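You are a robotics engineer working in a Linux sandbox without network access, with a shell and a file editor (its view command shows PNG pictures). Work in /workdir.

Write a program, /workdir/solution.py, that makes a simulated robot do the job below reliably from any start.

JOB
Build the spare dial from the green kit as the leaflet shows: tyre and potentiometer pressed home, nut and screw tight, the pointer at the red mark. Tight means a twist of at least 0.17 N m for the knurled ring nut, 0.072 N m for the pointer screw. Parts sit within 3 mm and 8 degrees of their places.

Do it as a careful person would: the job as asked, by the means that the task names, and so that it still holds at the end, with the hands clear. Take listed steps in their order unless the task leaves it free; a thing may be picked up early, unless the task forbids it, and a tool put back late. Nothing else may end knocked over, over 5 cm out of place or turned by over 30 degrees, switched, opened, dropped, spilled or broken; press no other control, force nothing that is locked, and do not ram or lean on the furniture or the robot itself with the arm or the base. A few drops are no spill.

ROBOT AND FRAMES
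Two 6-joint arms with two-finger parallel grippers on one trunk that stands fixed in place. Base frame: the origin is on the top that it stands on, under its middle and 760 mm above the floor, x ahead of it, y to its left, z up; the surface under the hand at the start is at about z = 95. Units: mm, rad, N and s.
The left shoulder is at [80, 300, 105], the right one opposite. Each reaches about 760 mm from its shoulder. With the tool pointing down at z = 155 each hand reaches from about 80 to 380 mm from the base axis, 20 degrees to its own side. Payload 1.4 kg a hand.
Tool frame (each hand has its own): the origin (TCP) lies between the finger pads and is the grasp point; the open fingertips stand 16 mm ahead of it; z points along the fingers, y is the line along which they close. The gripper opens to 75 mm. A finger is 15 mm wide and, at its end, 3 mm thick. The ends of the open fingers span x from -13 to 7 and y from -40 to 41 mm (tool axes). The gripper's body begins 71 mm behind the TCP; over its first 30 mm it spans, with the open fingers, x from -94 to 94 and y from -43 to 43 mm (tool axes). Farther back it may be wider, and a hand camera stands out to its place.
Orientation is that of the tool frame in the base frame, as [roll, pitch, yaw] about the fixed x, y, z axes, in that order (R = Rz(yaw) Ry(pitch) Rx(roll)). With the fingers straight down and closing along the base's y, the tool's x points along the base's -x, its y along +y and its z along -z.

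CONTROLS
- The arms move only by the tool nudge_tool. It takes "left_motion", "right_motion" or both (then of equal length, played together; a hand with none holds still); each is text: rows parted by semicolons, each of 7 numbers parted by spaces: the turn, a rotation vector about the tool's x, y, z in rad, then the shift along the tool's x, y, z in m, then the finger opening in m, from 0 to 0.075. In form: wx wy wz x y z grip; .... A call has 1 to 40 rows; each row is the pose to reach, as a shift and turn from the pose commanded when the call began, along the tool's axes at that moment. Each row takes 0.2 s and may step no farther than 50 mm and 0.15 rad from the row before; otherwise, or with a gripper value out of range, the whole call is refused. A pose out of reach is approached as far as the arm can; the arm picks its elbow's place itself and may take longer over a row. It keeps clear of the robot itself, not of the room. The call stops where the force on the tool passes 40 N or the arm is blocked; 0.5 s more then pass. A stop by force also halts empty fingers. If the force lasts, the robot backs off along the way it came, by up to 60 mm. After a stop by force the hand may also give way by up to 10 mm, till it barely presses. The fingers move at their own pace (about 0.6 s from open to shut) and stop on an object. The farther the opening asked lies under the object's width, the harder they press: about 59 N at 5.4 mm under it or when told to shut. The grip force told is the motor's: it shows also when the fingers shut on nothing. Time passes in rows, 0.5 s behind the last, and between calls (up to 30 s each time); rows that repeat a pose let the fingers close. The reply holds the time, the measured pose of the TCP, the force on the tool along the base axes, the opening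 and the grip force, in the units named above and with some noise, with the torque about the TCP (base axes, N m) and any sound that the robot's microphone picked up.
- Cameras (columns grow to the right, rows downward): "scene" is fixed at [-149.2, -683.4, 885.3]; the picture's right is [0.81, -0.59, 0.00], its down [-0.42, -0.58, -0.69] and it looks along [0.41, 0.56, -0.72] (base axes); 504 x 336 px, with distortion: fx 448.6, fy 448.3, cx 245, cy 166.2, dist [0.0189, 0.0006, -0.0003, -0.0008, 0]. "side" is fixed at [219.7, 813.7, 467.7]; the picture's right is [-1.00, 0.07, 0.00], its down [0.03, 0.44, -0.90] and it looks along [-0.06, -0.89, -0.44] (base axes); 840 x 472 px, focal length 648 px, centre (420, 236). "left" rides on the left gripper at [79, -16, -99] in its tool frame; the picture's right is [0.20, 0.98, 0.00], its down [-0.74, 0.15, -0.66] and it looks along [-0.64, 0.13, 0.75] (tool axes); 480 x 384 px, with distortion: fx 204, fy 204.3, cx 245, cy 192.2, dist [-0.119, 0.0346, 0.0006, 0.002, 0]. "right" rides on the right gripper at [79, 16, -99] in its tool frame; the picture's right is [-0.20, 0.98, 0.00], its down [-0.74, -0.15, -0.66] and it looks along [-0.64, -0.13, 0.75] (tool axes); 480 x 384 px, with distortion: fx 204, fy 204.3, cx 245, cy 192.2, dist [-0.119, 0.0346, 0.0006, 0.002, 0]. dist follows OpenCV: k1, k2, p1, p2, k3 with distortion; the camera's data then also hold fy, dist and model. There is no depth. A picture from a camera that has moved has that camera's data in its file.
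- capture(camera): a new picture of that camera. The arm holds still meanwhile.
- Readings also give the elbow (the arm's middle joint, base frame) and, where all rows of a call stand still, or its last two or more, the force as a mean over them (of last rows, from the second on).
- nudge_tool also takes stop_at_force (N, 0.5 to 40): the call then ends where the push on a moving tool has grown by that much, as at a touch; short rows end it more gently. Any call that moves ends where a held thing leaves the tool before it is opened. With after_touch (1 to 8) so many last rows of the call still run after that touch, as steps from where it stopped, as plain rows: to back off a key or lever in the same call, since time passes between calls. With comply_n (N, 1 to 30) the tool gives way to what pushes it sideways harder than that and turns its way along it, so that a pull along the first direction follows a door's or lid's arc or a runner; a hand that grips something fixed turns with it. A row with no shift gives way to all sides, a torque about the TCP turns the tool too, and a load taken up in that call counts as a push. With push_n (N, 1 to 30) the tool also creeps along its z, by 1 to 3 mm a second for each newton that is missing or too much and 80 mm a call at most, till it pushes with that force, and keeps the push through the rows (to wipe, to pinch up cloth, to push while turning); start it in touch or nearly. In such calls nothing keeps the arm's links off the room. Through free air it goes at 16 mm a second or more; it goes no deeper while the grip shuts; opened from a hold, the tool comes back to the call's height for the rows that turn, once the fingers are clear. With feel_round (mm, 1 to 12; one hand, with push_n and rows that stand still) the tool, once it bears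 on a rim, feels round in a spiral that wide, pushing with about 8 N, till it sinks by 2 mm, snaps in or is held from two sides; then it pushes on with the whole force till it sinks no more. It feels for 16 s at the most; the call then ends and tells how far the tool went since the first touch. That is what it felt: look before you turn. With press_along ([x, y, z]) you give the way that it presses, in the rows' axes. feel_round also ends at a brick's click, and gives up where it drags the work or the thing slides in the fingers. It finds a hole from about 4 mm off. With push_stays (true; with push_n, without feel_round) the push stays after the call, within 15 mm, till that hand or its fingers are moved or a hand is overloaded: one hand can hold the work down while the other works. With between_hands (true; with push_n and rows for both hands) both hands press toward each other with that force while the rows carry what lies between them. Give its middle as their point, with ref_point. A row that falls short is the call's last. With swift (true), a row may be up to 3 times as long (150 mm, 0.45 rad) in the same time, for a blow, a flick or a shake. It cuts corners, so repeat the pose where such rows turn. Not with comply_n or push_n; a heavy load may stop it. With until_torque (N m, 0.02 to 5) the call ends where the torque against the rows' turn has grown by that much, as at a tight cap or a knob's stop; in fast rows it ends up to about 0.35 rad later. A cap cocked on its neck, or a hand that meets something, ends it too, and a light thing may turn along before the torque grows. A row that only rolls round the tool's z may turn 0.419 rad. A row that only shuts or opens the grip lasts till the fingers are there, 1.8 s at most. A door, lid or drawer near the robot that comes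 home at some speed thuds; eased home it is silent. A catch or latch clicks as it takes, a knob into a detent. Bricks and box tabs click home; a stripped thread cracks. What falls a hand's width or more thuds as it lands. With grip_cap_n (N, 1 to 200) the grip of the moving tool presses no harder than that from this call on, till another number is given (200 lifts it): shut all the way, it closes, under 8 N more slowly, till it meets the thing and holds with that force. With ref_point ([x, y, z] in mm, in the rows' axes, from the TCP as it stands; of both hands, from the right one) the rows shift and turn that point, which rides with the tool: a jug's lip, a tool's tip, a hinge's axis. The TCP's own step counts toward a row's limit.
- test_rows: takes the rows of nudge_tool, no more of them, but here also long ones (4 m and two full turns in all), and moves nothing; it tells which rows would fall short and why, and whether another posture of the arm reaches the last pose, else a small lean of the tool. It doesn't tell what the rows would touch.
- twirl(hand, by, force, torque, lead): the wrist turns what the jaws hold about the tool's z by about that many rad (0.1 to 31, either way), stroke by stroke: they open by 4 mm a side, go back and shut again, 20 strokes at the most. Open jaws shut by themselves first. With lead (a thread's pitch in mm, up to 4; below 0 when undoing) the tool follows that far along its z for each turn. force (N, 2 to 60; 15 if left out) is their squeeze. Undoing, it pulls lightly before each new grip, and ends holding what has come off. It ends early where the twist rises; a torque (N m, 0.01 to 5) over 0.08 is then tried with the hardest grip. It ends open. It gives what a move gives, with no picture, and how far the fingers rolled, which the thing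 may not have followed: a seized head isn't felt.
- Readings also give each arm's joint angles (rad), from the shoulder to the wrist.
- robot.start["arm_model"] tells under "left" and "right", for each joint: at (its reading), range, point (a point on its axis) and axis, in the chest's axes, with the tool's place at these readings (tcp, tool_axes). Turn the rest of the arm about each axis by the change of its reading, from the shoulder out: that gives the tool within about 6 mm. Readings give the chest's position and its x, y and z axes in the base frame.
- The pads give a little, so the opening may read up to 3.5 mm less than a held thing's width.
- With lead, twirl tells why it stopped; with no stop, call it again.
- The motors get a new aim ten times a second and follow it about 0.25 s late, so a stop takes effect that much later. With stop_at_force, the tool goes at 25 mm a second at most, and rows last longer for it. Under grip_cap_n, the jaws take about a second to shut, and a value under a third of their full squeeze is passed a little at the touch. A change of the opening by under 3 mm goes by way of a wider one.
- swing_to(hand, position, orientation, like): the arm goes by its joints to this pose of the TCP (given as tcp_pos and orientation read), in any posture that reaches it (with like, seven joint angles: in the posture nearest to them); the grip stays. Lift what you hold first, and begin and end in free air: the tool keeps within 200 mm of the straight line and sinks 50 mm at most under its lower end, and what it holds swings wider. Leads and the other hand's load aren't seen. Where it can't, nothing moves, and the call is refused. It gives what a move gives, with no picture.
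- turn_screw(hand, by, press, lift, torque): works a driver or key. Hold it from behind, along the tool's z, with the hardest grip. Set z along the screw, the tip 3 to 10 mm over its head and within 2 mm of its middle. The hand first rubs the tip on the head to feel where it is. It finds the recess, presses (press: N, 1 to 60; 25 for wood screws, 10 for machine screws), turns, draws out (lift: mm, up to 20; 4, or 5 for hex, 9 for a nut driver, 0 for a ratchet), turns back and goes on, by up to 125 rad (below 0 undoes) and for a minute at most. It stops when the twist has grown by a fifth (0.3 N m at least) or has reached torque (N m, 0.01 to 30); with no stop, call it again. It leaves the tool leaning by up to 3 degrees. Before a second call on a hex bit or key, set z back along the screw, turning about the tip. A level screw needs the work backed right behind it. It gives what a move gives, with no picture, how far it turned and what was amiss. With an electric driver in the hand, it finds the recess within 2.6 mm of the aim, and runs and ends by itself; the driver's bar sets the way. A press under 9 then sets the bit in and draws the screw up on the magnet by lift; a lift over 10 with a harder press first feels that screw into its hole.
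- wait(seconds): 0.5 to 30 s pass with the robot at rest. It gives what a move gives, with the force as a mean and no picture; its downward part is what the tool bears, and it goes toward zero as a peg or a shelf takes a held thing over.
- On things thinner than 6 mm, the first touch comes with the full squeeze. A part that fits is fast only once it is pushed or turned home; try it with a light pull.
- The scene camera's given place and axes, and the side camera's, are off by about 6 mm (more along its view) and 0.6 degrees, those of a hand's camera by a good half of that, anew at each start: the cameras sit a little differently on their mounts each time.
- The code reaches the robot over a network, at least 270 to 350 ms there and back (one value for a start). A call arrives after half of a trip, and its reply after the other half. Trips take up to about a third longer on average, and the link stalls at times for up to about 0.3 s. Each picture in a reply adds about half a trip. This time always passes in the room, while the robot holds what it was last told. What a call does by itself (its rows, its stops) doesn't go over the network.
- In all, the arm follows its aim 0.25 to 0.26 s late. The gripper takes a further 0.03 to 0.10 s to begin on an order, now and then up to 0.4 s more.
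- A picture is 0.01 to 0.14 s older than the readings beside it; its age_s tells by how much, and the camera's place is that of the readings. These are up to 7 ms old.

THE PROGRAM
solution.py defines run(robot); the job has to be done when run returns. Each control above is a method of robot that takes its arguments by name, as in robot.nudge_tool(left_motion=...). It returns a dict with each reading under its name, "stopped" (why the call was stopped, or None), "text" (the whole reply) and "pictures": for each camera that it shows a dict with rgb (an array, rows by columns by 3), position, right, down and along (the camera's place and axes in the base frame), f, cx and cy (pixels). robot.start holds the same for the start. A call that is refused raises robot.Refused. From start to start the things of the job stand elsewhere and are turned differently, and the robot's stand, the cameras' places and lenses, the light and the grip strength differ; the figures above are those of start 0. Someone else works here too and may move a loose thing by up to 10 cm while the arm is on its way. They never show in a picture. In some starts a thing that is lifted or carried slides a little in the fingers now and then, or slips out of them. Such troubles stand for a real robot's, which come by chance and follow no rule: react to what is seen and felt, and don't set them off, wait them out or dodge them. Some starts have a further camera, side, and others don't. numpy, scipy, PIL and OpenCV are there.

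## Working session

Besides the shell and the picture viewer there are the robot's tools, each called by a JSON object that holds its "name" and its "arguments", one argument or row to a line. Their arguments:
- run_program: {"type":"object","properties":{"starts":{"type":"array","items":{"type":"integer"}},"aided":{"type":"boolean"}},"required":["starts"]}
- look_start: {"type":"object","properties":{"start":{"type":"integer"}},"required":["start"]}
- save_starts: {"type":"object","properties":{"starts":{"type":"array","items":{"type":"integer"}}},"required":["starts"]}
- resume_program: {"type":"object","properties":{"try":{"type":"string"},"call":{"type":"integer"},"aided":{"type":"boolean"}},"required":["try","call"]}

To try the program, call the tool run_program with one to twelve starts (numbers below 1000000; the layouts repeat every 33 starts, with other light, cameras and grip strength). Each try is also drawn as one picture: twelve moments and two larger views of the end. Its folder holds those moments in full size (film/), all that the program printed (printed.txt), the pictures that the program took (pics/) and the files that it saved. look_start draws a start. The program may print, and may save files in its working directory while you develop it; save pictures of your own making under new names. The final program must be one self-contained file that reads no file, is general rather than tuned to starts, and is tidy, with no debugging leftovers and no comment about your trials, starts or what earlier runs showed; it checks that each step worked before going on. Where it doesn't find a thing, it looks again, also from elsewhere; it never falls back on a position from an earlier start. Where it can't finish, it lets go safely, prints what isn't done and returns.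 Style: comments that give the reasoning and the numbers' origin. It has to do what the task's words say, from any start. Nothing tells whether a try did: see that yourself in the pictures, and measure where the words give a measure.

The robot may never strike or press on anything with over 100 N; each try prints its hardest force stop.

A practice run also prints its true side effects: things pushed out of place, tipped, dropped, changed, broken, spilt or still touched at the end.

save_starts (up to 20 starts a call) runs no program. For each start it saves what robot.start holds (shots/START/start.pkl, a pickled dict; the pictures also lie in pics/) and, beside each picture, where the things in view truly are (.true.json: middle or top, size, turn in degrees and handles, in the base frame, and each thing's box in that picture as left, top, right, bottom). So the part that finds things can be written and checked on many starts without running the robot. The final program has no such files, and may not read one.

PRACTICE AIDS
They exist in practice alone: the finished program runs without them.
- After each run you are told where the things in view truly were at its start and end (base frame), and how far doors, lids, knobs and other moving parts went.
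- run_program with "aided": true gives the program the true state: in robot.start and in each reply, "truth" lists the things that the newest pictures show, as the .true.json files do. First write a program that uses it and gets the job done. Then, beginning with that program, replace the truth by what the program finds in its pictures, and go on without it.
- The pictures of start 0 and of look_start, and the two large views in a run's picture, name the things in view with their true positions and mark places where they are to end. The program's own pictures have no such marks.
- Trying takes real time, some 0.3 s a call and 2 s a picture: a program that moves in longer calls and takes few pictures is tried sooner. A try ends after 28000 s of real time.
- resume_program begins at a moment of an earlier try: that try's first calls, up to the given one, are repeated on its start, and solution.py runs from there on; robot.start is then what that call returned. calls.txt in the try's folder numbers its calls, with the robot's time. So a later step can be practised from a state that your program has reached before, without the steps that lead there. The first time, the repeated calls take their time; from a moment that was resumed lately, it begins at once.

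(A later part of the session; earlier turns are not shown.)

View /workdir/v/a.png

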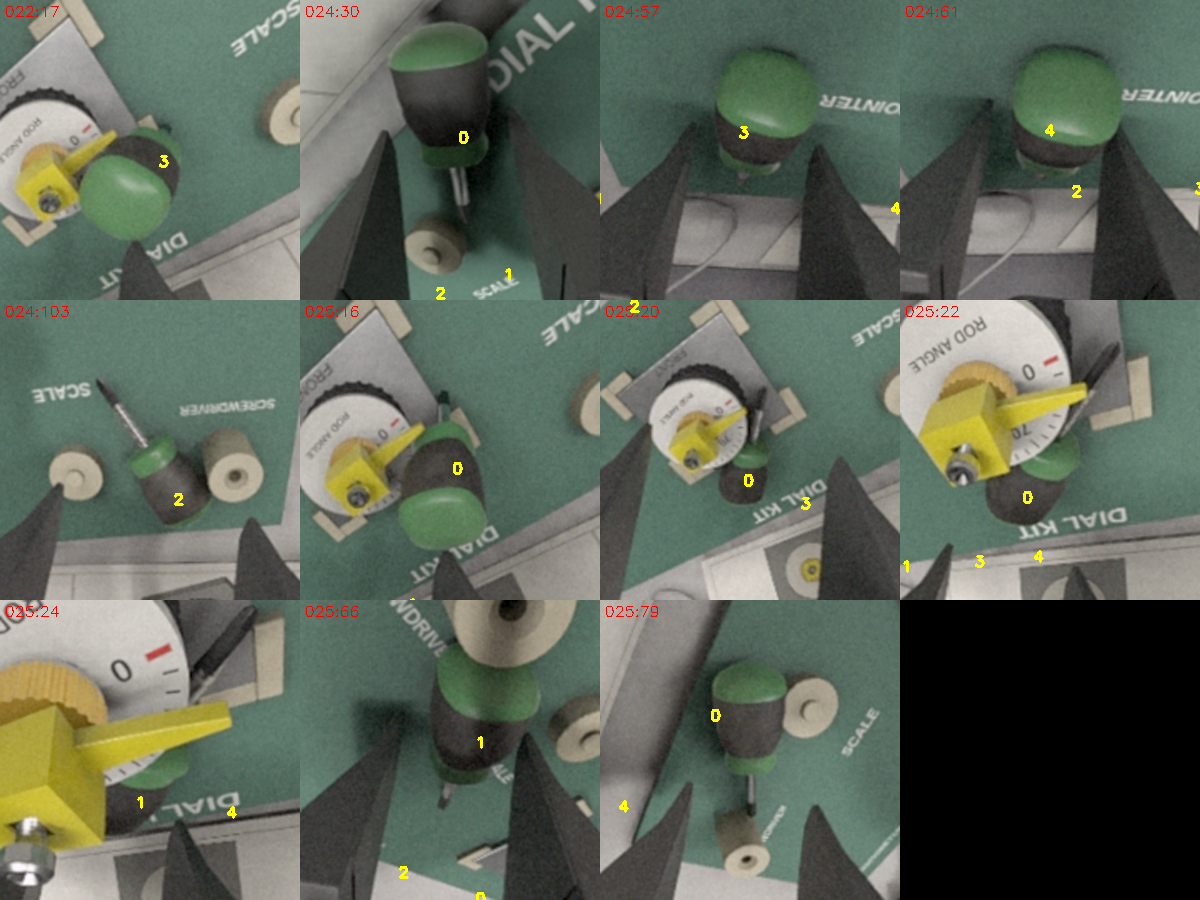

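```bash
cd /workdir; wc -l src/*.py; cat dev/mk.sh; cat dev/e8.py; cat dev/ed.py
```

```text
   208 src/a_core.py
   147 src/b_board.py
   346 src/c_arm.py
   220 src/d_shapes.py
   322 src/e_see.py
   190 src/f_cell.py
   167 src/g_find.py
   344 src/h_handle.py
   206 src/i_job.py
  2150 total
#!/bin/bash
# mk.sh experiment.py : a development build
cd /workdir; cat src/[a-y]_*.py dev/rec.py dev/$1 > solution.py; python3 -m py_compile solution.py; date
import sys, glob, os
STEP, KY, ID, NL, LIMIT, T0, LINE = [0], [50], {}, [0], 1900, [0], []
VERB = open('verbose.txt', 'w')
def say(*a): print(*a, file=VERB, flush=True)
def note(*a): say(*a); LINE.append(' '.join(map(str, a)).strip())
def brief(r): return (r.get('heard') or '') + ' ' + (extra(r)[:50] if r['stopped'] or 'out of reach' in r['text'] else '')
def instrument(robot):
    look0, send0 = Hand.look, Hand.send
    N = lambda: len(robot.log) - 1
    def look(h):
        hold = h.hold if h.held else None
        v = look0(h)
        robot.mark(tag=sys._getframe(2).f_code.co_name+' '+str(STEP[0]), T=v.T, tool=v.tool, side=h.side, width=h.width, seat=h.camera_seat(), hold=h.hold if h.held else None, held=h.held and h.held.name, located=v.located)
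        if not v.located:
            NL[0] += 1
            (note if NL[0] < 4 else say)(f'[NL{N()}]')
        if h.reply['time'] > T0[0] + LIMIT: raise SystemError('time limit')
        if hold is not None and norm(between(hold, h.hold)[:3]) > .7: (say if h.held.name == 'screwdriver' else note)(f'[hold{N()}', (between(hold, h.hold)*[1,1,1,57,57,57]).round().astype(int), ']')
        return v
    def send(h, aims, openings=None, **o):
        try: return send0(h, aims, openings, **o)
        finally:
            r = h.reply; fn = sys._getframe(2).f_code.co_name
            robot.mark(fn=fn, tool=h.tool, side=h.side)
            if r['stopped'] and 'stop_at_force' not in o and 'until_torque' not in o or r.get('heard') or 'out of reach' in r['text']:
                (say if fn == 'mount' and 'snap' in (r.get('heard') or '') else note)('[%d %s %s]' % (N(), fn, brief(r)))
    Hand.look, Hand.send = look, send
    def wrap_(cls, name, after):
        f = getattr(cls, name)
        def g(*a, **k):
            r = f(*a, **k); after(r, *a, **k); return r
        setattr(cls, name, g)
    def tr(name):
        t = robot.truth.get(TN.get(name, 'green stubby screwdriver'))
        return '' if not t else f"true {np.array(t['centre'])-[265,KY[0],0]} {wrap((t['yaw']+90)*DEG)/DEG:.0f} t{t['tilt']} z{t['foot_top_z'][0]}"
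    def took(h, j, p):
        say(f'  take{N()} {h.side[0]} hd{heading_of(h.tool)/DEG:.0f} tilt{np.arccos(-h.tool[2,2])/DEG:.0f} w{h.width} hold', apply(h.hold, (0,0,p.tips)))
        LINE.append(h.side[0] + (f'/{np.arccos(-h.tool[2,2])/DEG:.0f}' if h.tool[2,2] > -.99 else ''))
    wrap_(Handler, 'take', took)
    def lowered(r, j, h, T, f):
        say(f'  lower{N()} hd{heading_of(h.tool)/DEG:.0f}', (h.load[:3,3]-np.r_[T[:2,3],0]).round(1), 'S' if h.reply['stopped'] else '-'); LINE.append('v')
    wrap_(Handler, 'lower', lowered)
    wrap_(Handler, 'stand_up', lambda r, j, h: note('stood'))
    wrap_(Scout, 'find', lambda r, j, p: p.views and ID.get(p.name) is not p.views[0] and (ID.update({p.name: p.views[0]}), say(f'  found{N()} {p.name[:7]}', p.T[:3,3], f'{yaw_of(p.T)/DEG:.0f} t{tilt_of(p.T)/DEG:.0f}', tr(p.name))))
    def seat(r, j, v, p, goal):
        say('  seat', r[0][0], r[1][0], r[1][1][2,3], tr(p.name)); LINE.append(f'{r[0][0]*100:.0f}:{r[1][0]*100:.0f}')
    wrap_(Job, 'heights_seen', seat)
    def swept(r, j, h, mid, end, step, op, **k):
        if k: say(f'  sweep{N()} {r} {step} w{h.width}', tr('nut')); LINE.append('S' if r else '-')
    wrap_(Job, 'sweep', swept)
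    def bit(r, j, h, z, *a, **k):
        if k:
            t = robot.truth.get('pointer screw', {}); LINE.append('S' if r else '-')
            say(f"  bit{N()} {k['until_torque']} {'S' if r else '-'} turn{j.bit_turn(h):.2f}", (h.load[:3,3]-j.dial.T[:3,3]).round(1), f'tilt{np.arccos(-h.tool[2,2])/DEG:.0f} F{h.reply[h.side+"_force"][2]}', h.hold[:3,3].round(1), t.get('yaw'), t.get('foot_top_z'))
    wrap_(Job, 'turn_bit', bit)
    return tr
def key(r): return str([np.round(r[k], 1).tolist() for k in ('time', 'left_tcp_pos', 'right_tcp_pos')])
class REC0: start = None
def flush():
    sys.stdout.write(' '.join(LINE).replace('- -', '--').replace('- -', '--').replace('v v', 'vv').replace('v v', 'vv') + '\n'); LINE.clear()
def save_cp(robot, job, steps, i, name):
    _P(open(f'cp_{name}.pkl', 'wb')).dump(((job, steps, KY[0], i), REC.truth))
    open(f'cp_{name}.txt', 'w').write(key(next(e['r'] for e in robot.log[::-1] if 'left_tcp_pos' in e['r'])))
    return max(i for i, e in enumerate(robot.log) if 'left_tcp_pos' in e['r'])
def main(robot):
    global print
    print0 = print
    print = lambda *a, **k: print0(*a, **k) if k else note('<', *a, f'@{len(robot.log)-1}>')
    T0[0] = robot.start['time']
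    if T0[0] > 1: REC0.start = pickle.load(open('/workdir/shots/0/start.pkl', 'rb'))
    tr = instrument(robot)
    if T0[0] > 1:
        for f in sorted(glob.glob('/workdir/runs/*/cp_*.txt'))[::-1]:
            if np.abs(np.hstack(eval(open(f).read())) - np.hstack(eval(key(robot.start)))).max() < 2.5: break
        else: raise SystemError('no checkpoint')
        job, steps, KY[0], *first = restore(f[:-3]+'pkl'); first = first[0] if first else int(f[-5])
        fresh = {p.name: p for p in kit_parts()}
        for i, (name, step, part) in enumerate(steps):
            for k in ('solids','tips','width','opening','entry','home','press','flats','keyed','stand','proof','sunk','waist','bare'):
                setattr(part, k, getattr(fresh[part.name], k))
        parts = job.parts; job.parts = list(dict.fromkeys(p for _, _, p in steps)); steps = job.steps(); job.parts = parts
        for o, f in [(job, Job(REC0, np.eye(4)))] + list(zip(job.hands, Job(REC0, np.eye(4)).hands)):
            if not hasattr(o, 'sightings'): o.sightings = 5
            for k, v in f.__dict__.items(): o.__dict__.setdefault(k, v)
    else:
        st = robot.start
        kit = find_board([View(st['pictures'][c]) for c in ('scene','side') if c in st['pictures']])
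        KY[0] = 50*round(kit[1,3]/50)
        job = Job(robot, kit); job.survey(); steps = job.steps(); first = 0
        for p in job.parts:
            if not p.stand and p.T is None: note('not in survey', p.name)
    rec0, count = Job.recover, [0]
    def recover(j, p):
        count[0] += 1
        note(f'(cp@{save_cp(robot, job, steps, i, "t%d" % count[0])})'); rec0(j, p)
    Job.recover = recover
    try:
        if 'prepare' in globals(): first = prepare(robot, job, steps, first)
        for i, (name, step, part) in enumerate(steps):
            if i < first: continue
            STEP[0] = name
            note(f"|{i}@{save_cp(robot, job, steps, i, i)}"); say(name, max(h.reply['time'] for h in job.hands))
            job.persist(step, part, tries=4)
            if i == globals().get('LAST'): return
        for h in job.hands: job.park(h)
        note('DONE')
    finally:
        flush()
def sub(p,*pairs):
    p='/workdir/'+p; s=open(p).read()
    for a,b in zip(pairs[::2],pairs[1::2]):
        assert a in s,(p,a); s=s.replace(a,b)
    open(p,'w').write(s)
def cut(p,a,b,new):
    p='/workdir/'+p; s=open(p).read(); i=s.index(a); j=s.index(b,i) if b else len(s)
    open(p,'w').write(s[:i]+new+s[j:])
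```

```bash
cd /workdir; cat src/a_core.py src/c_arm.py
```

```text
import copy
from dataclasses import dataclass
from itertools import product

import cv2
import numpy as np
from scipy.spatial.transform import Rotation

DEG = np.pi / 180
EX, EY, EZ = np.eye(3)


class Trouble(Exception):
    """A step that cannot be finished as things stand."""


# ---------------------------------------------------------------------------- geometry

def pose(p=(0, 0, 0), R=None):
    T = np.eye(4)
    T[:3, 3] = p
    if R is not None:
        T[:3, :3] = R
    return T


def inv(T):
    return pose(-T[:3, :3].T @ T[:3, 3], T[:3, :3].T)


def rot(v):
    return cv2.Rodrigues(np.asarray(v, float))[0]


def turn_of(R):
    return Rotation.from_matrix(R).as_rotvec()


def apply(T, P):
    return np.asarray(P, float) @ T[:3, :3].T + T[:3, 3]


def moved(T, x):
    """T shifted by x[:3] and turned about its own origin by x[3:], both in the outer frame."""
    return pose(T[:3, 3] + x[:3], rot(x[3:6]) @ T[:3, :3])


def shifted(T, d):
    return pose(T[:3, 3] + d, T[:3, :3])


def between(A, B):
    """The x for which moved(A, x) is B."""
    return np.r_[B[:3, 3] - A[:3, 3], turn_of(B[:3, :3] @ A[:3, :3].T)]


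def upright(p, yaw=0.0):
    return pose(p, rot(EZ * yaw))


def pointing_down(p, yaw=0.0, pitch=0.0):
    """A tool pose. Its camera looks toward the heading yaw; pitch tips the fingers that way."""
    return pose(p, rot(EZ * yaw) @ rot(-EY * pitch) @ np.diag([-1.0, 1, -1]))


def level(heading):
    return np.stack([np.cos(heading), np.sin(heading), 0 * heading], -1)


def yaw_of(T):
    return np.arctan2(T[1, 0] - T[0, 1], T[0, 0] + T[1, 1])


def heading_of(tool):
    return np.arctan2(-tool[0, 1], tool[1, 1])


def tilt_of(T):
    return np.arccos(np.clip(T[2, 2], -1, 1))


def wrap(a, period=2 * np.pi):
    return (a + period / 2) % period - period / 2


def norm(v):
    return np.linalg.norm(v, axis=-1)


def spread(shift, turn):
    """A pose's covariance from its deviations in mm and in degrees."""
    return np.diag(np.r_[np.ones(3) * shift, np.ones(3) * turn * DEG] ** 2)


# ---------------------------------------------------------------------------- pictures

class View:
    """A picture with its lens. T is the camera's pose, at first as the robot tells it."""

    def __init__(self, picture):
        self.rgb = np.ascontiguousarray(picture['rgb'])
        self.img = cv2.GaussianBlur(self.rgb.astype(np.float32), (0, 0), 0.5)
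        self.size = np.array(self.rgb.shape[1::-1])
        axes = np.array([picture['right'], picture['down'], picture['along']], float).T
        self.T = pose(picture['position'], Rotation.from_matrix(axes).as_matrix())
        self.f = np.array([picture['f'], picture.get('fy', picture['f'])], float)
        self.centre = np.array([picture['cx'], picture['cy']]) - 0.5
        self.dist = np.array(picture.get('dist', np.zeros(5)), float)
        self.hidden = np.zeros(self.rgb.shape[:2], np.uint8)   # pixels that show the gripper

    def project(self, P, T=None):
        T = self.T if T is None else T
        X = (np.asarray(P, float) - T[:3, 3]) @ T[:3, :3]
        depth = np.maximum(X[..., 2], 0.4 * norm(X[..., :2]) + 1e-6)   # behind: far off the picture
        x, y = X[..., 0] / depth, X[..., 1] / depth
        k1, k2, p1, p2, k3 = self.dist
        r2 = x * x + y * y
        k = 1 + r2 * (k1 + r2 * (k2 + r2 * k3))
        u = x * k + 2 * p1 * x * y + p2 * (r2 + 2 * x * x)
        v = y * k + p1 * (r2 + 2 * y * y) + 2 * p2 * x * y
        return np.stack([u, v], -1) * self.f + self.centre

    def on_plane(self, uv, z):
        """Where the rays of these pixels meet the level plane at height z."""
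        n = (np.asarray(uv, float) - self.centre) / self.f
        m = cv2.undistortPointsIter(n.reshape(-1, 1, 2), np.eye(3), self.dist, None, None,
                                    (cv2.TERM_CRITERIA_COUNT, 30, 0)).reshape(n.shape)
        ray = np.concatenate([m, np.ones(m.shape[:-1] + (1,))], -1) @ self.T[:3, :3].T
        return self.T[:3, 3] + ray * (z - self.T[2, 3]) / np.minimum(ray[..., 2:], -1e-6)

    def shows(self, uv, margin=3):
        inside = ((uv >= margin) & (uv <= self.size - 1 - margin)).all(-1)
        at = np.clip(np.round(uv), 0, self.size - 1).astype(int)
        return inside & (self.hidden[at[..., 1], at[..., 0]] == 0)

    def colours(self, uv, img=None):
        img = self.img if img is None else img
        flat = np.asarray(uv, np.float32).reshape(len(uv), -1, 2)
        out = cv2.remap(img, flat[..., 0], flat[..., 1], cv2.INTER_LINEAR,
                        borderMode=cv2.BORDER_REPLICATE)
        return out.reshape(np.shape(uv)[:-1] + img.shape[2:])


def greenness(c):
    """0.15 to 0.3 on the board in any light, about 0 on everything that touches it."""
    return (c[..., 1] - c[..., 0]) / (c[..., 1] + c[..., 0] + 10)


def across(view, P, D, T=None):
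    """The pixels of edge points P with tangents D, and their normals (to the right as seen)."""
    uv = view.project(P, T)
    t = view.project(P + 0.2 * D, T) - uv
    t /= norm(t)[:, None] + 1e-9
    return uv, np.stack([-t[:, 1], t[:, 0]], 1)


def find_edges(view, uv, n, reach, test=None):
    """Each pixel's offset along n to the best step of colour within reach, and that step's strength.

    test(before, behind) may rule steps out by the colours on their two sides."""
    s = np.arange(-reach - 2, reach + 2.01, 0.25)
    side = np.array([-1.0, 0, 1])[:, None] * np.stack([-n[:, 1], n[:, 0]], 1)[:, None, None]
    profile = view.colours(uv[:, None, None] + s[:, None, None] * n[:, None, None] + side).mean(2)
    step = norm(profile[:, 11:-5] - profile[:, 5:-11])             # over 1.5 px, the lens's blur
    before, behind, s = profile[:, :-16], profile[:, 16:], s[8:-8]
    strength = step / (norm(before + behind) / 2 + 25)
    good = strength > 0.035                                        # the grain gives up to 0.03
    good[:, [0, -1]] = False
    good[:, 1:-1] &= (step[:, 1:-1] >= step[:, :-2]) & (step[:, 1:-1] > step[:, 2:])
    if test is not None:
        good &= test(before, behind)
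    score = good * np.minimum(strength, 0.2) * np.exp(-0.5 * (s / (0.7 * reach)) ** 2)
    i, k = np.arange(len(uv)), np.clip(score.argmax(1), 1, len(s) - 2)
    a, b, c = step[i, k - 1], step[i, k], step[i, k + 1]
    offset = s[k] + 0.25 * np.clip(0.5 * (a - c) / np.minimum(a - 2 * b + c, -1e-6), -1, 1)
    return offset, strength[i, k] * good[i, k]


def fit_pose(prior, cov, measure, reaches, start=None):
    """The pose that agrees best with a prior and with marks found in pictures.

    measure(T, reach) gives a function of the pose that tells each mark's error in px, and the
    marks' deviations. Returns the pose, the information from the marks alone and their errors."""
    T = prior if start is None else start
    stiffness = np.linalg.inv(cov)
    probes = np.diag([0.05, 0.05, 0.05, 5e-4, 5e-4, 5e-4])
    for reach in reaches:
        errors, sigma = measure(T, reach)
        for _ in range(4):
            e = errors(T)
            J = np.stack([(errors(moved(T, d)) - e) / d.sum() for d in probes], 1)
            weight = 1 / (1 + (e / max(0.4, reach / 5)) ** 2) / (sigma * max(1, reach / 3)) ** 2
            info = J.T @ (J * weight[:, None])
            T = moved(T, np.linalg.solve(info + stiffness,
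                                         stiffness @ between(T, prior) - J.T @ (weight * e)))
    return T, info, errors(T)


def line(a, b, step=2.5, trim=1.0):
    """Points and tangents along a straight edge, without its very ends."""
    a, b = np.array(a, float), np.array(b, float)
    length = norm(b - a)
    along = np.linspace(trim, length - trim, max(2, int((length - 2 * trim) / step) + 1))
    return a + along[:, None] * (b - a) / length, np.tile((b - a) / length, (len(along), 1))


def joined(pieces):
    return [np.concatenate(column) for column in zip(*pieces)]


# ---------------------------------------------------------------------------- the arms

JOINTS = [0, 1, 3, 4, 5, 6]     # the readings list a seventh joint, which does not move
OPEN = 75.0
TIP = 16.5                      # the fingertips ahead of the TCP: 16 as told, and the pads' skin
WRIST = (-44.0, 0.0, -165.0)    # where the last two axes meet, in the tool's frame


# A finger's corners in the tool's frame, y counted outward from half the opening; fitted to its
# outline at several openings. The pad is a blade, 15 mm wide at the tip, that widens toward -x.
FINGER = np.array([(7.26, -0.42, 15.46), (7.09, 2.77, 15.46), (7.03, 7.52, -10.9),
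                   (6.95, 23.93, -50.0), (8.49, 2.91, -45.0), (-7.26, -0.05, 14.91),
                   (-45.61, 1.79, -30.0), (8.0, 27.0, -62.0), (8.0, 0.0, -62.0), (-80.0, 0.0, -70.0)])


def finger(sign, width):
    return (FINGER + (0, width / 2, 0)) * (1, sign, 1)


def finger_edges(width, eye):
    """The fingers' outlines as seen from eye, with the finger on the left of each piece."""
    pieces = []
    for sign in (-1, 1):
        corners, facing = finger(sign, width), width / 2 - sign * eye[1]
        rims = [(6, 5), (5, 0)] if facing > 8 else [(4, 0)] if facing < -5 else []
        for a, b in [(1, 2), (2, 3)] + rims:
            pieces.append(line(*corners[[a, b][::-sign]], 3, 3))
    return joined(pieces)


def hide(view, points, T=None, margin=2):
    """Marks the pixels that a convex thing with these corners covers."""
    hull = cv2.convexHull(np.round(view.project(points, T)).astype(np.int32))
    cv2.fillConvexPoly(view.hidden, hull, 1)
    cv2.polylines(view.hidden, [hull], True, 1, 2 * margin + 1)


class Chain:
    """An arm's kinematics in the base frame, as the robot tells them."""

    def __init__(self, start, side):
        model = start['arm_model'][side]
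        chest = pose(start['chest position'], np.array(start['chest axes']).T)
        self.zero = np.array(model['at'])[JOINTS]
        self.limits = np.array(model['range'])[JOINTS]
        self.points = apply(chest, np.array(model['point'])[JOINTS])
        axes = np.array(model['axis'])[JOINTS] @ chest[:3, :3].T
        self.axes = axes / norm(axes)[:, None]
        axes = Rotation.from_matrix(np.array(model['tool_axes']).T).as_matrix()
        self.tool = chest @ pose(model['tcp'], axes)

    def forward(self, q):
        """The tool's pose, and a point on each joint's axis and that axis."""
        R, p, points, axes = np.eye(3), np.zeros(3), np.empty((6, 3)), np.empty((6, 3))
        for i, angle in enumerate(q - self.zero):
            points[i], axes[i] = R @ self.points[i] + p, R @ self.axes[i]
            R = R @ rot(self.axes[i] * angle)
            p = points[i] - R @ self.points[i]
        return pose(p, R) @ self.tool, points, axes

    def inverse(self, T, q):
        """The joint angles for the tool pose T that lie next to q, or None."""
        q = np.array(q, float)
        scale = np.array([1, 1, 1, 200, 200, 200.0])     # weighs a rad like the wrist's length
        for _ in range(25):
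            at, points, axes = self.forward(q)
            error = between(at, T) * scale
            if norm(error) < 0.02:
                return q
            J = np.hstack([np.cross(axes, at[:3, 3] - points), axes]).T * scale[:, None]
            step = np.linalg.solve(J.T @ J + 4 * np.eye(6), J.T @ error)
            q += step * min(1, 0.5 / np.abs(step).max())
        return None

    def guess(self, T):
        """Joint angles with the elbow up, and the waist and roll about right for the pose T."""
        x, y, _ = apply(T, WRIST) - self.points[0]
        bearing = np.arctan2(y, x)
        roll = wrap(bearing - heading_of(T)) * np.sign(self.axes[5] @ self.tool[:3, 2])
        return np.array([bearing * np.sign(self.axes[0, 2]), 0.5, 1.6, 1.2, np.pi / 2, roll])

    def leeway(self, q):
        return np.minimum(q - self.limits[:, 0], self.limits[:, 1] - q).min()


class Hand:
    """One arm. It learns from every picture of the board where its tool truly is.

    A Kalman filter holds what parts the readings from the truth: the kit's place as this arm
    meets it, each joint's offset, the sag of the three joints that carry weight, the camera's
    seat, and a remainder (play in the joints) that fades as the arm moves on."""

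    BASE, OFFSET, SAG, SEAT, REST = (slice(0, 6), slice(6, 12), slice(12, 15), slice(15, 21),
                                     slice(21, 27))
    REST_SPREAD = spread(1.0, 0.2)

    def __init__(self, robot, side, kit):
        self.robot, self.side = robot, side
        self.chain = Chain(robot.start, side)
        self.base = inv(kit)
        self.state = np.zeros(27)
        self.cov = np.diag(np.r_[[25, 25, 10], np.array([0.4, 0.4, 3]) * DEG,
                                 np.array([1.5, 2, 2, 3, 2.5, 2]) * DEG,
                                 np.array([0.5, 0.5, 1]) * DEG,
                                 np.full(3, 3.5), np.full(3, 0.35 * DEG), np.ones(6)] ** 2)
        self.cov[self.REST, self.REST] = self.REST_SPREAD
        self.shoulder = apply(self.base, self.chain.points[0])
        self.held, self.hold = None, None       # the part in the fingers, and its pose in the tool's frame
        self.q, self.seatings, self.sightings, self.heard = None, 0, 0, ''
        self.note(robot.start)
        self.aim = self.read
        self.opening = self.width
        self.lens = inv(self.read) @ View(robot.start['pictures'][side]).T

    # -- where the hand is

    def note(self, reply):
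        """Takes in a reply's readings."""
        get = lambda name: reply[f'{self.side}_{name}']
        self.reply, self.width, self.squeeze = reply, get('width'), get('grip_force')
        self.heard += reply.get('heard') or ''
        self.read = pose(get('tcp_pos'), Rotation.from_euler('xyz', get('orientation')).as_matrix())
        coarse = np.array(get('joint angles'))[JOINTS]
        q = self.chain.inverse(self.read, coarse)
        q = coarse if q is None else q
        if self.q is not None:
            kept = np.exp(-np.abs(q - self.q).sum() / 0.8)
            self.state[self.REST] *= kept
            self.cov[self.REST] *= kept
            self.cov[:, self.REST] *= kept
            self.cov[self.REST, self.REST] += (1 - kept ** 2) * self.REST_SPREAD
        self.q = q

    def true_pose(self, q, state=None):
        """The tool's pose in the kit's frame when the joints read q."""
        x = self.state if state is None else state
        T, points, axes = self.chain.forward(q)
        # The weight's lever about the shoulder, elbow and wrist, less its usual size.
        lever = np.cross(T[:3, 3] - 90 * T[:3, 2] - 40 * T[:3, 0] - points[1:4], -EZ)
        load = ((lever * axes[1:4]).sum(1) - (300, 250, 0)) / 150
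        q = q + x[self.OFFSET] + np.r_[0, x[self.SAG] * load, 0, 0]
        T = moved(np.eye(4), x[self.BASE]) @ self.base @ self.chain.forward(q)[0]
        return moved(T, x[self.REST])

    def camera_seat(self, state=None):
        return moved(self.lens, (self.state if state is None else state)[self.SEAT])

    @property
    def tool(self):
        return self.true_pose(self.q)

    @property
    def load(self):
        """The pose of the part that the hand holds."""
        return self.tool @ self.hold

    def bearing(self, p):
        """The heading from the shoulder to p; with it the wrist's roll is in mid range."""
        return np.arctan2(p[1] - self.shoulder[1], p[0] - self.shoulder[0])

    def reading_for(self, T, q=None):
        """The joint readings near q at which the tool truly has the pose T; None if out of reach."""
        q = self.chain.guess(inv(self.base) @ T) if q is None else q
        for _ in range(5):
            error = inv(self.true_pose(q)) @ T
            if norm(error[:3, 3]) < 0.05 and norm(turn_of(error[:3, :3])) < 3e-4:
                break
            q = self.chain.inverse(self.chain.forward(q)[0] @ error, q)
            if q is None:
                return None
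        return q if self.chain.leeway(q) > 0 else None

    def eased(self, T):
        """T, leaning outward about the load or the fingertips if the wrist's pitch would end."""
        tip = apply(T, self.hold[:3, 3] if self.held else TIP * EZ)
        axis = np.cross(level(self.bearing(tip)), EZ)
        for lean in (0, 1, 2, 3.5, 5, 7, 10):
            R = rot(axis * lean * DEG)
            other = pose(tip - R @ tip, R) @ T
            q = self.reading_for(other)
            if q is not None and self.chain.leeway(q) > 0.015:
                return other
        return T

    def expect(self, model):
        """A pose that model(state) gives, its slopes by the state, and its covariance."""
        T = model(self.state)
        slopes = np.stack([between(T, model(self.state + d)) for d in np.eye(27) * 1e-4], 1) * 1e4
        return T, slopes, slopes @ self.cov @ slopes.T

    def learn(self, model, found, info):
        """Updates the state with a pose that was fitted under the prior from expect(model)."""
        T, slopes, cov = self.expect(model)
        gain = self.cov @ slopes.T @ np.linalg.inv(cov)
        for _ in range(3):
            self.state = self.state + gain @ between(model(self.state), found)
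        left = np.linalg.inv(np.linalg.inv(cov) + info)
        self.cov = self.cov - gain @ (cov - left) @ gain.T
        self.cov = (self.cov + self.cov.T) / 2

    def camera(self, state):
        return self.true_pose(self.q, state) @ self.camera_seat(state)

    def find_fingers(self, view):
        """Learns the camera's seat from the outlines of the fingers, which must be empty."""
        T, _, cov = self.expect(self.camera_seat)
        P, D = finger_edges(self.width, self.lens[:3, 3])

        def measure(T, reach):
            uv, n = across(view, P, D, T)
            offset, strength = find_edges(view, uv, n, reach, lambda a, b: (
                (greenness(b) - greenness(a) > 0.06) | (b.sum(-1) > 1.4 * a.sum(-1))))
            k, uv = strength > 0, uv + offset[:, None] * n
            return lambda T: ((view.project(P[k], T) - uv[k]) * n[k]).sum(1), np.full(k.sum(), 0.5)

        unsure = np.trace(cov[:3, :3]) > 2 ** 2
        found, info, errors = fit_pose(T, cov, measure, (16, 10, 6, 3, 2) if unsure else (3, 2))
        if (np.abs(errors) < 0.5).sum() > 0.6 * len(P):
            self.learn(self.camera_seat, found, info)
            self.seatings += 1

    def hide_gripper(self, view):
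        seat, margin = self.camera_seat(), 2 if self.seatings else 12
        for sign in (-1, 1):
            corners = finger(sign, self.width)
            hide(view, corners[[0, 1, 2, 4, 5, 6]], seat, margin)
            hide(view, corners[[2, 3, 4, 6, 7, 8, 9]], seat, margin)
        hide(view, [(x, y, z) for x in (-94, -5) for y in (-62, 62) for z in (-62, -130)], seat, margin)

    def locate(self, view):
        """Finds the camera's pose from the board in its picture; tells whether that worked."""
        T, _, cov = self.expect(self.camera)
        found, count = None, 0
        if np.trace(cov[:3, :3]) < 8 ** 2:
            found, info, count = fit_board(view, T, cov, (6, 3, 2))
        if count < 60:
            # Far from sure: begin also where the green as a whole puts the board.
            view.T = T
            kit = find_board([view], 150)
            for start in [T] + ([] if kit is None else [inv(kit) @ T]):
                wide = fit_board(view, T, cov, (22, 15, 10, 6, 3, 2), start)
                if wide[2] > count + 10:
                    found, info, count = wide
        error = np.zeros(6) if found is None else between(T, found)
        view.located = count >= 40 and error @ np.linalg.solve(cov, error) < 100
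        if view.located:
            self.learn(self.camera, found, info)
            self.sightings += 1
        view.T, view.tool = self.camera(self.state), self.tool
        return view.located

    def doubt(self):
        """The board lies loose on the bench, and may have been pushed."""
        self.cov[self.BASE, self.BASE] += spread((12, 12, 1), (0.1, 0.1, 2))

    def look(self):
        view = View(self.robot.capture(camera=self.side)['pictures'][self.side])
        if self.seatings < 4 and self.held is None and self.width > 30:
            self.find_fingers(view)
        self.hide_gripper(view)
        if self.held:
            view.T = self.camera_seat()
            self.hold = see_hold(view, self.held, self.hold)
            hide(view, apply(self.hold, self.held.hull))
        self.locate(view)
        return view

    # -- moving

    def send(self, aims, openings=None, **options):
        """Plays poses given in the readings' terms, a row each. Tells whether the call was stopped."""
        openings = [self.opening] * len(aims) if openings is None else openings
        rows = []
        for T, opening in zip(aims, openings):
            step = inv(self.aim) @ T
            numbers = np.r_[turn_of(step[:3, :3]), step[:3, 3] / 1000, np.clip(opening, 0, OPEN) / 1000]
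            rows.append(' '.join(f'{v:.6f}' for v in numbers))
        try:
            reply = self.robot.nudge_tool(**{f'{self.side}_motion': '; '.join(rows)}, **options)
        except self.robot.Refused as refusal:
            raise Trouble(f'a move was refused: {refusal}') from refusal
        self.note(reply)
        self.aim, self.opening = aims[-1], openings[-1]
        if reply['stopped'] or 'out of reach' in reply['text']:
            self.aim = self.read        # the robot has changed its command to about this
        self.check_load()
        return bool(reply['stopped'])

    def check_load(self):
        """Fingers that have shut far under the width of their load have lost it."""
        if self.held and self.width < 0.6 * self.held.width:
            part, self.held = self.held, None
            part.last = upright((*self.load[:2, 3], BOARD_TOP))
            raise Trouble(f'the {part.name} has slipped out of the fingers')

    def trim(self):
        """Takes most of the lag after a free move as lasting; the rest is the friction's chance."""
        self.aim = moved(self.aim, 0.6 * between(self.aim, self.read))

    def go(self, T, speed=30.0, **options):
        """Straight to the true pose T, by speed mm a row. Tells whether the call was stopped."""
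        q = self.reading_for(T, self.q)
        if q is None:
            raise Trouble(f'the {self.side} hand cannot reach a place')
        way = between(self.aim, self.chain.forward(q)[0])
        count = min(40, int(max(norm(way[:3]) / speed, norm(way[3:]) / 0.13)) + 1)
        stopped = self.send([moved(self.aim, way * k / count) for k in range(1, count + 1)], **options)
        if 'stop_at_force' not in options:      # a lag from touching something is not to last
            self.trim()
        return stopped

    def settle(self, T, within=0.8, tries=4, point=(0, 0, 14)):
        """Goes to T until the given point of the tool is within so many mm of its place."""
        T = self.eased(T)
        for _ in range(tries):
            error = apply(self.tool, point) - apply(T, point)
            if norm(error * (1, 1, 0.7)) < within and norm(between(self.tool, T)[3:]) < max(within, 1) * DEG:
                break
            self.go(T, speed=12)

    def grip(self, opening, **options):
        self.send([self.aim], [opening], **options)

    def back_off(self, way):
        """Straight along the vector way, for as much of it as the arm's range allows."""
        for share in (1, 0.85, 0.7, 0.4):
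            T = self.eased(shifted(self.tool, share * way))
            if self.reading_for(T, self.q) is not None:
                self.settle(T, 3)
                break
        if (self.tool[:3, 3] - T[:3, 3]) @ way < -8 * norm(way):
            raise Trouble(f'the {self.side} hand does not come free')

    def circle(self):
        """From a touch, slides the load round in a widening spiral so that it can drop into a hole.

        The arm gives 1 mm for 0.7 N. Pressed on by just 2 N the load follows about 2.5 mm behind
        the aim, so this covers 2 mm round, in turns as far apart as the parts have play."""
        down = self.read[:3, :3] @ -self.tool[2, :3]
        a, b = np.linalg.svd(down[None])[2][1:]
        turns = np.arange(36) * 2 * np.pi / 9
        radii = np.linspace(1.5, 4.5, len(turns))
        ways = [r * (np.cos(t) * a + np.sin(t) * b) for r, t in zip(radii, turns)] + [0, 0]
        self.send([shifted(self.aim, way + 3 * down) for way in ways])
```

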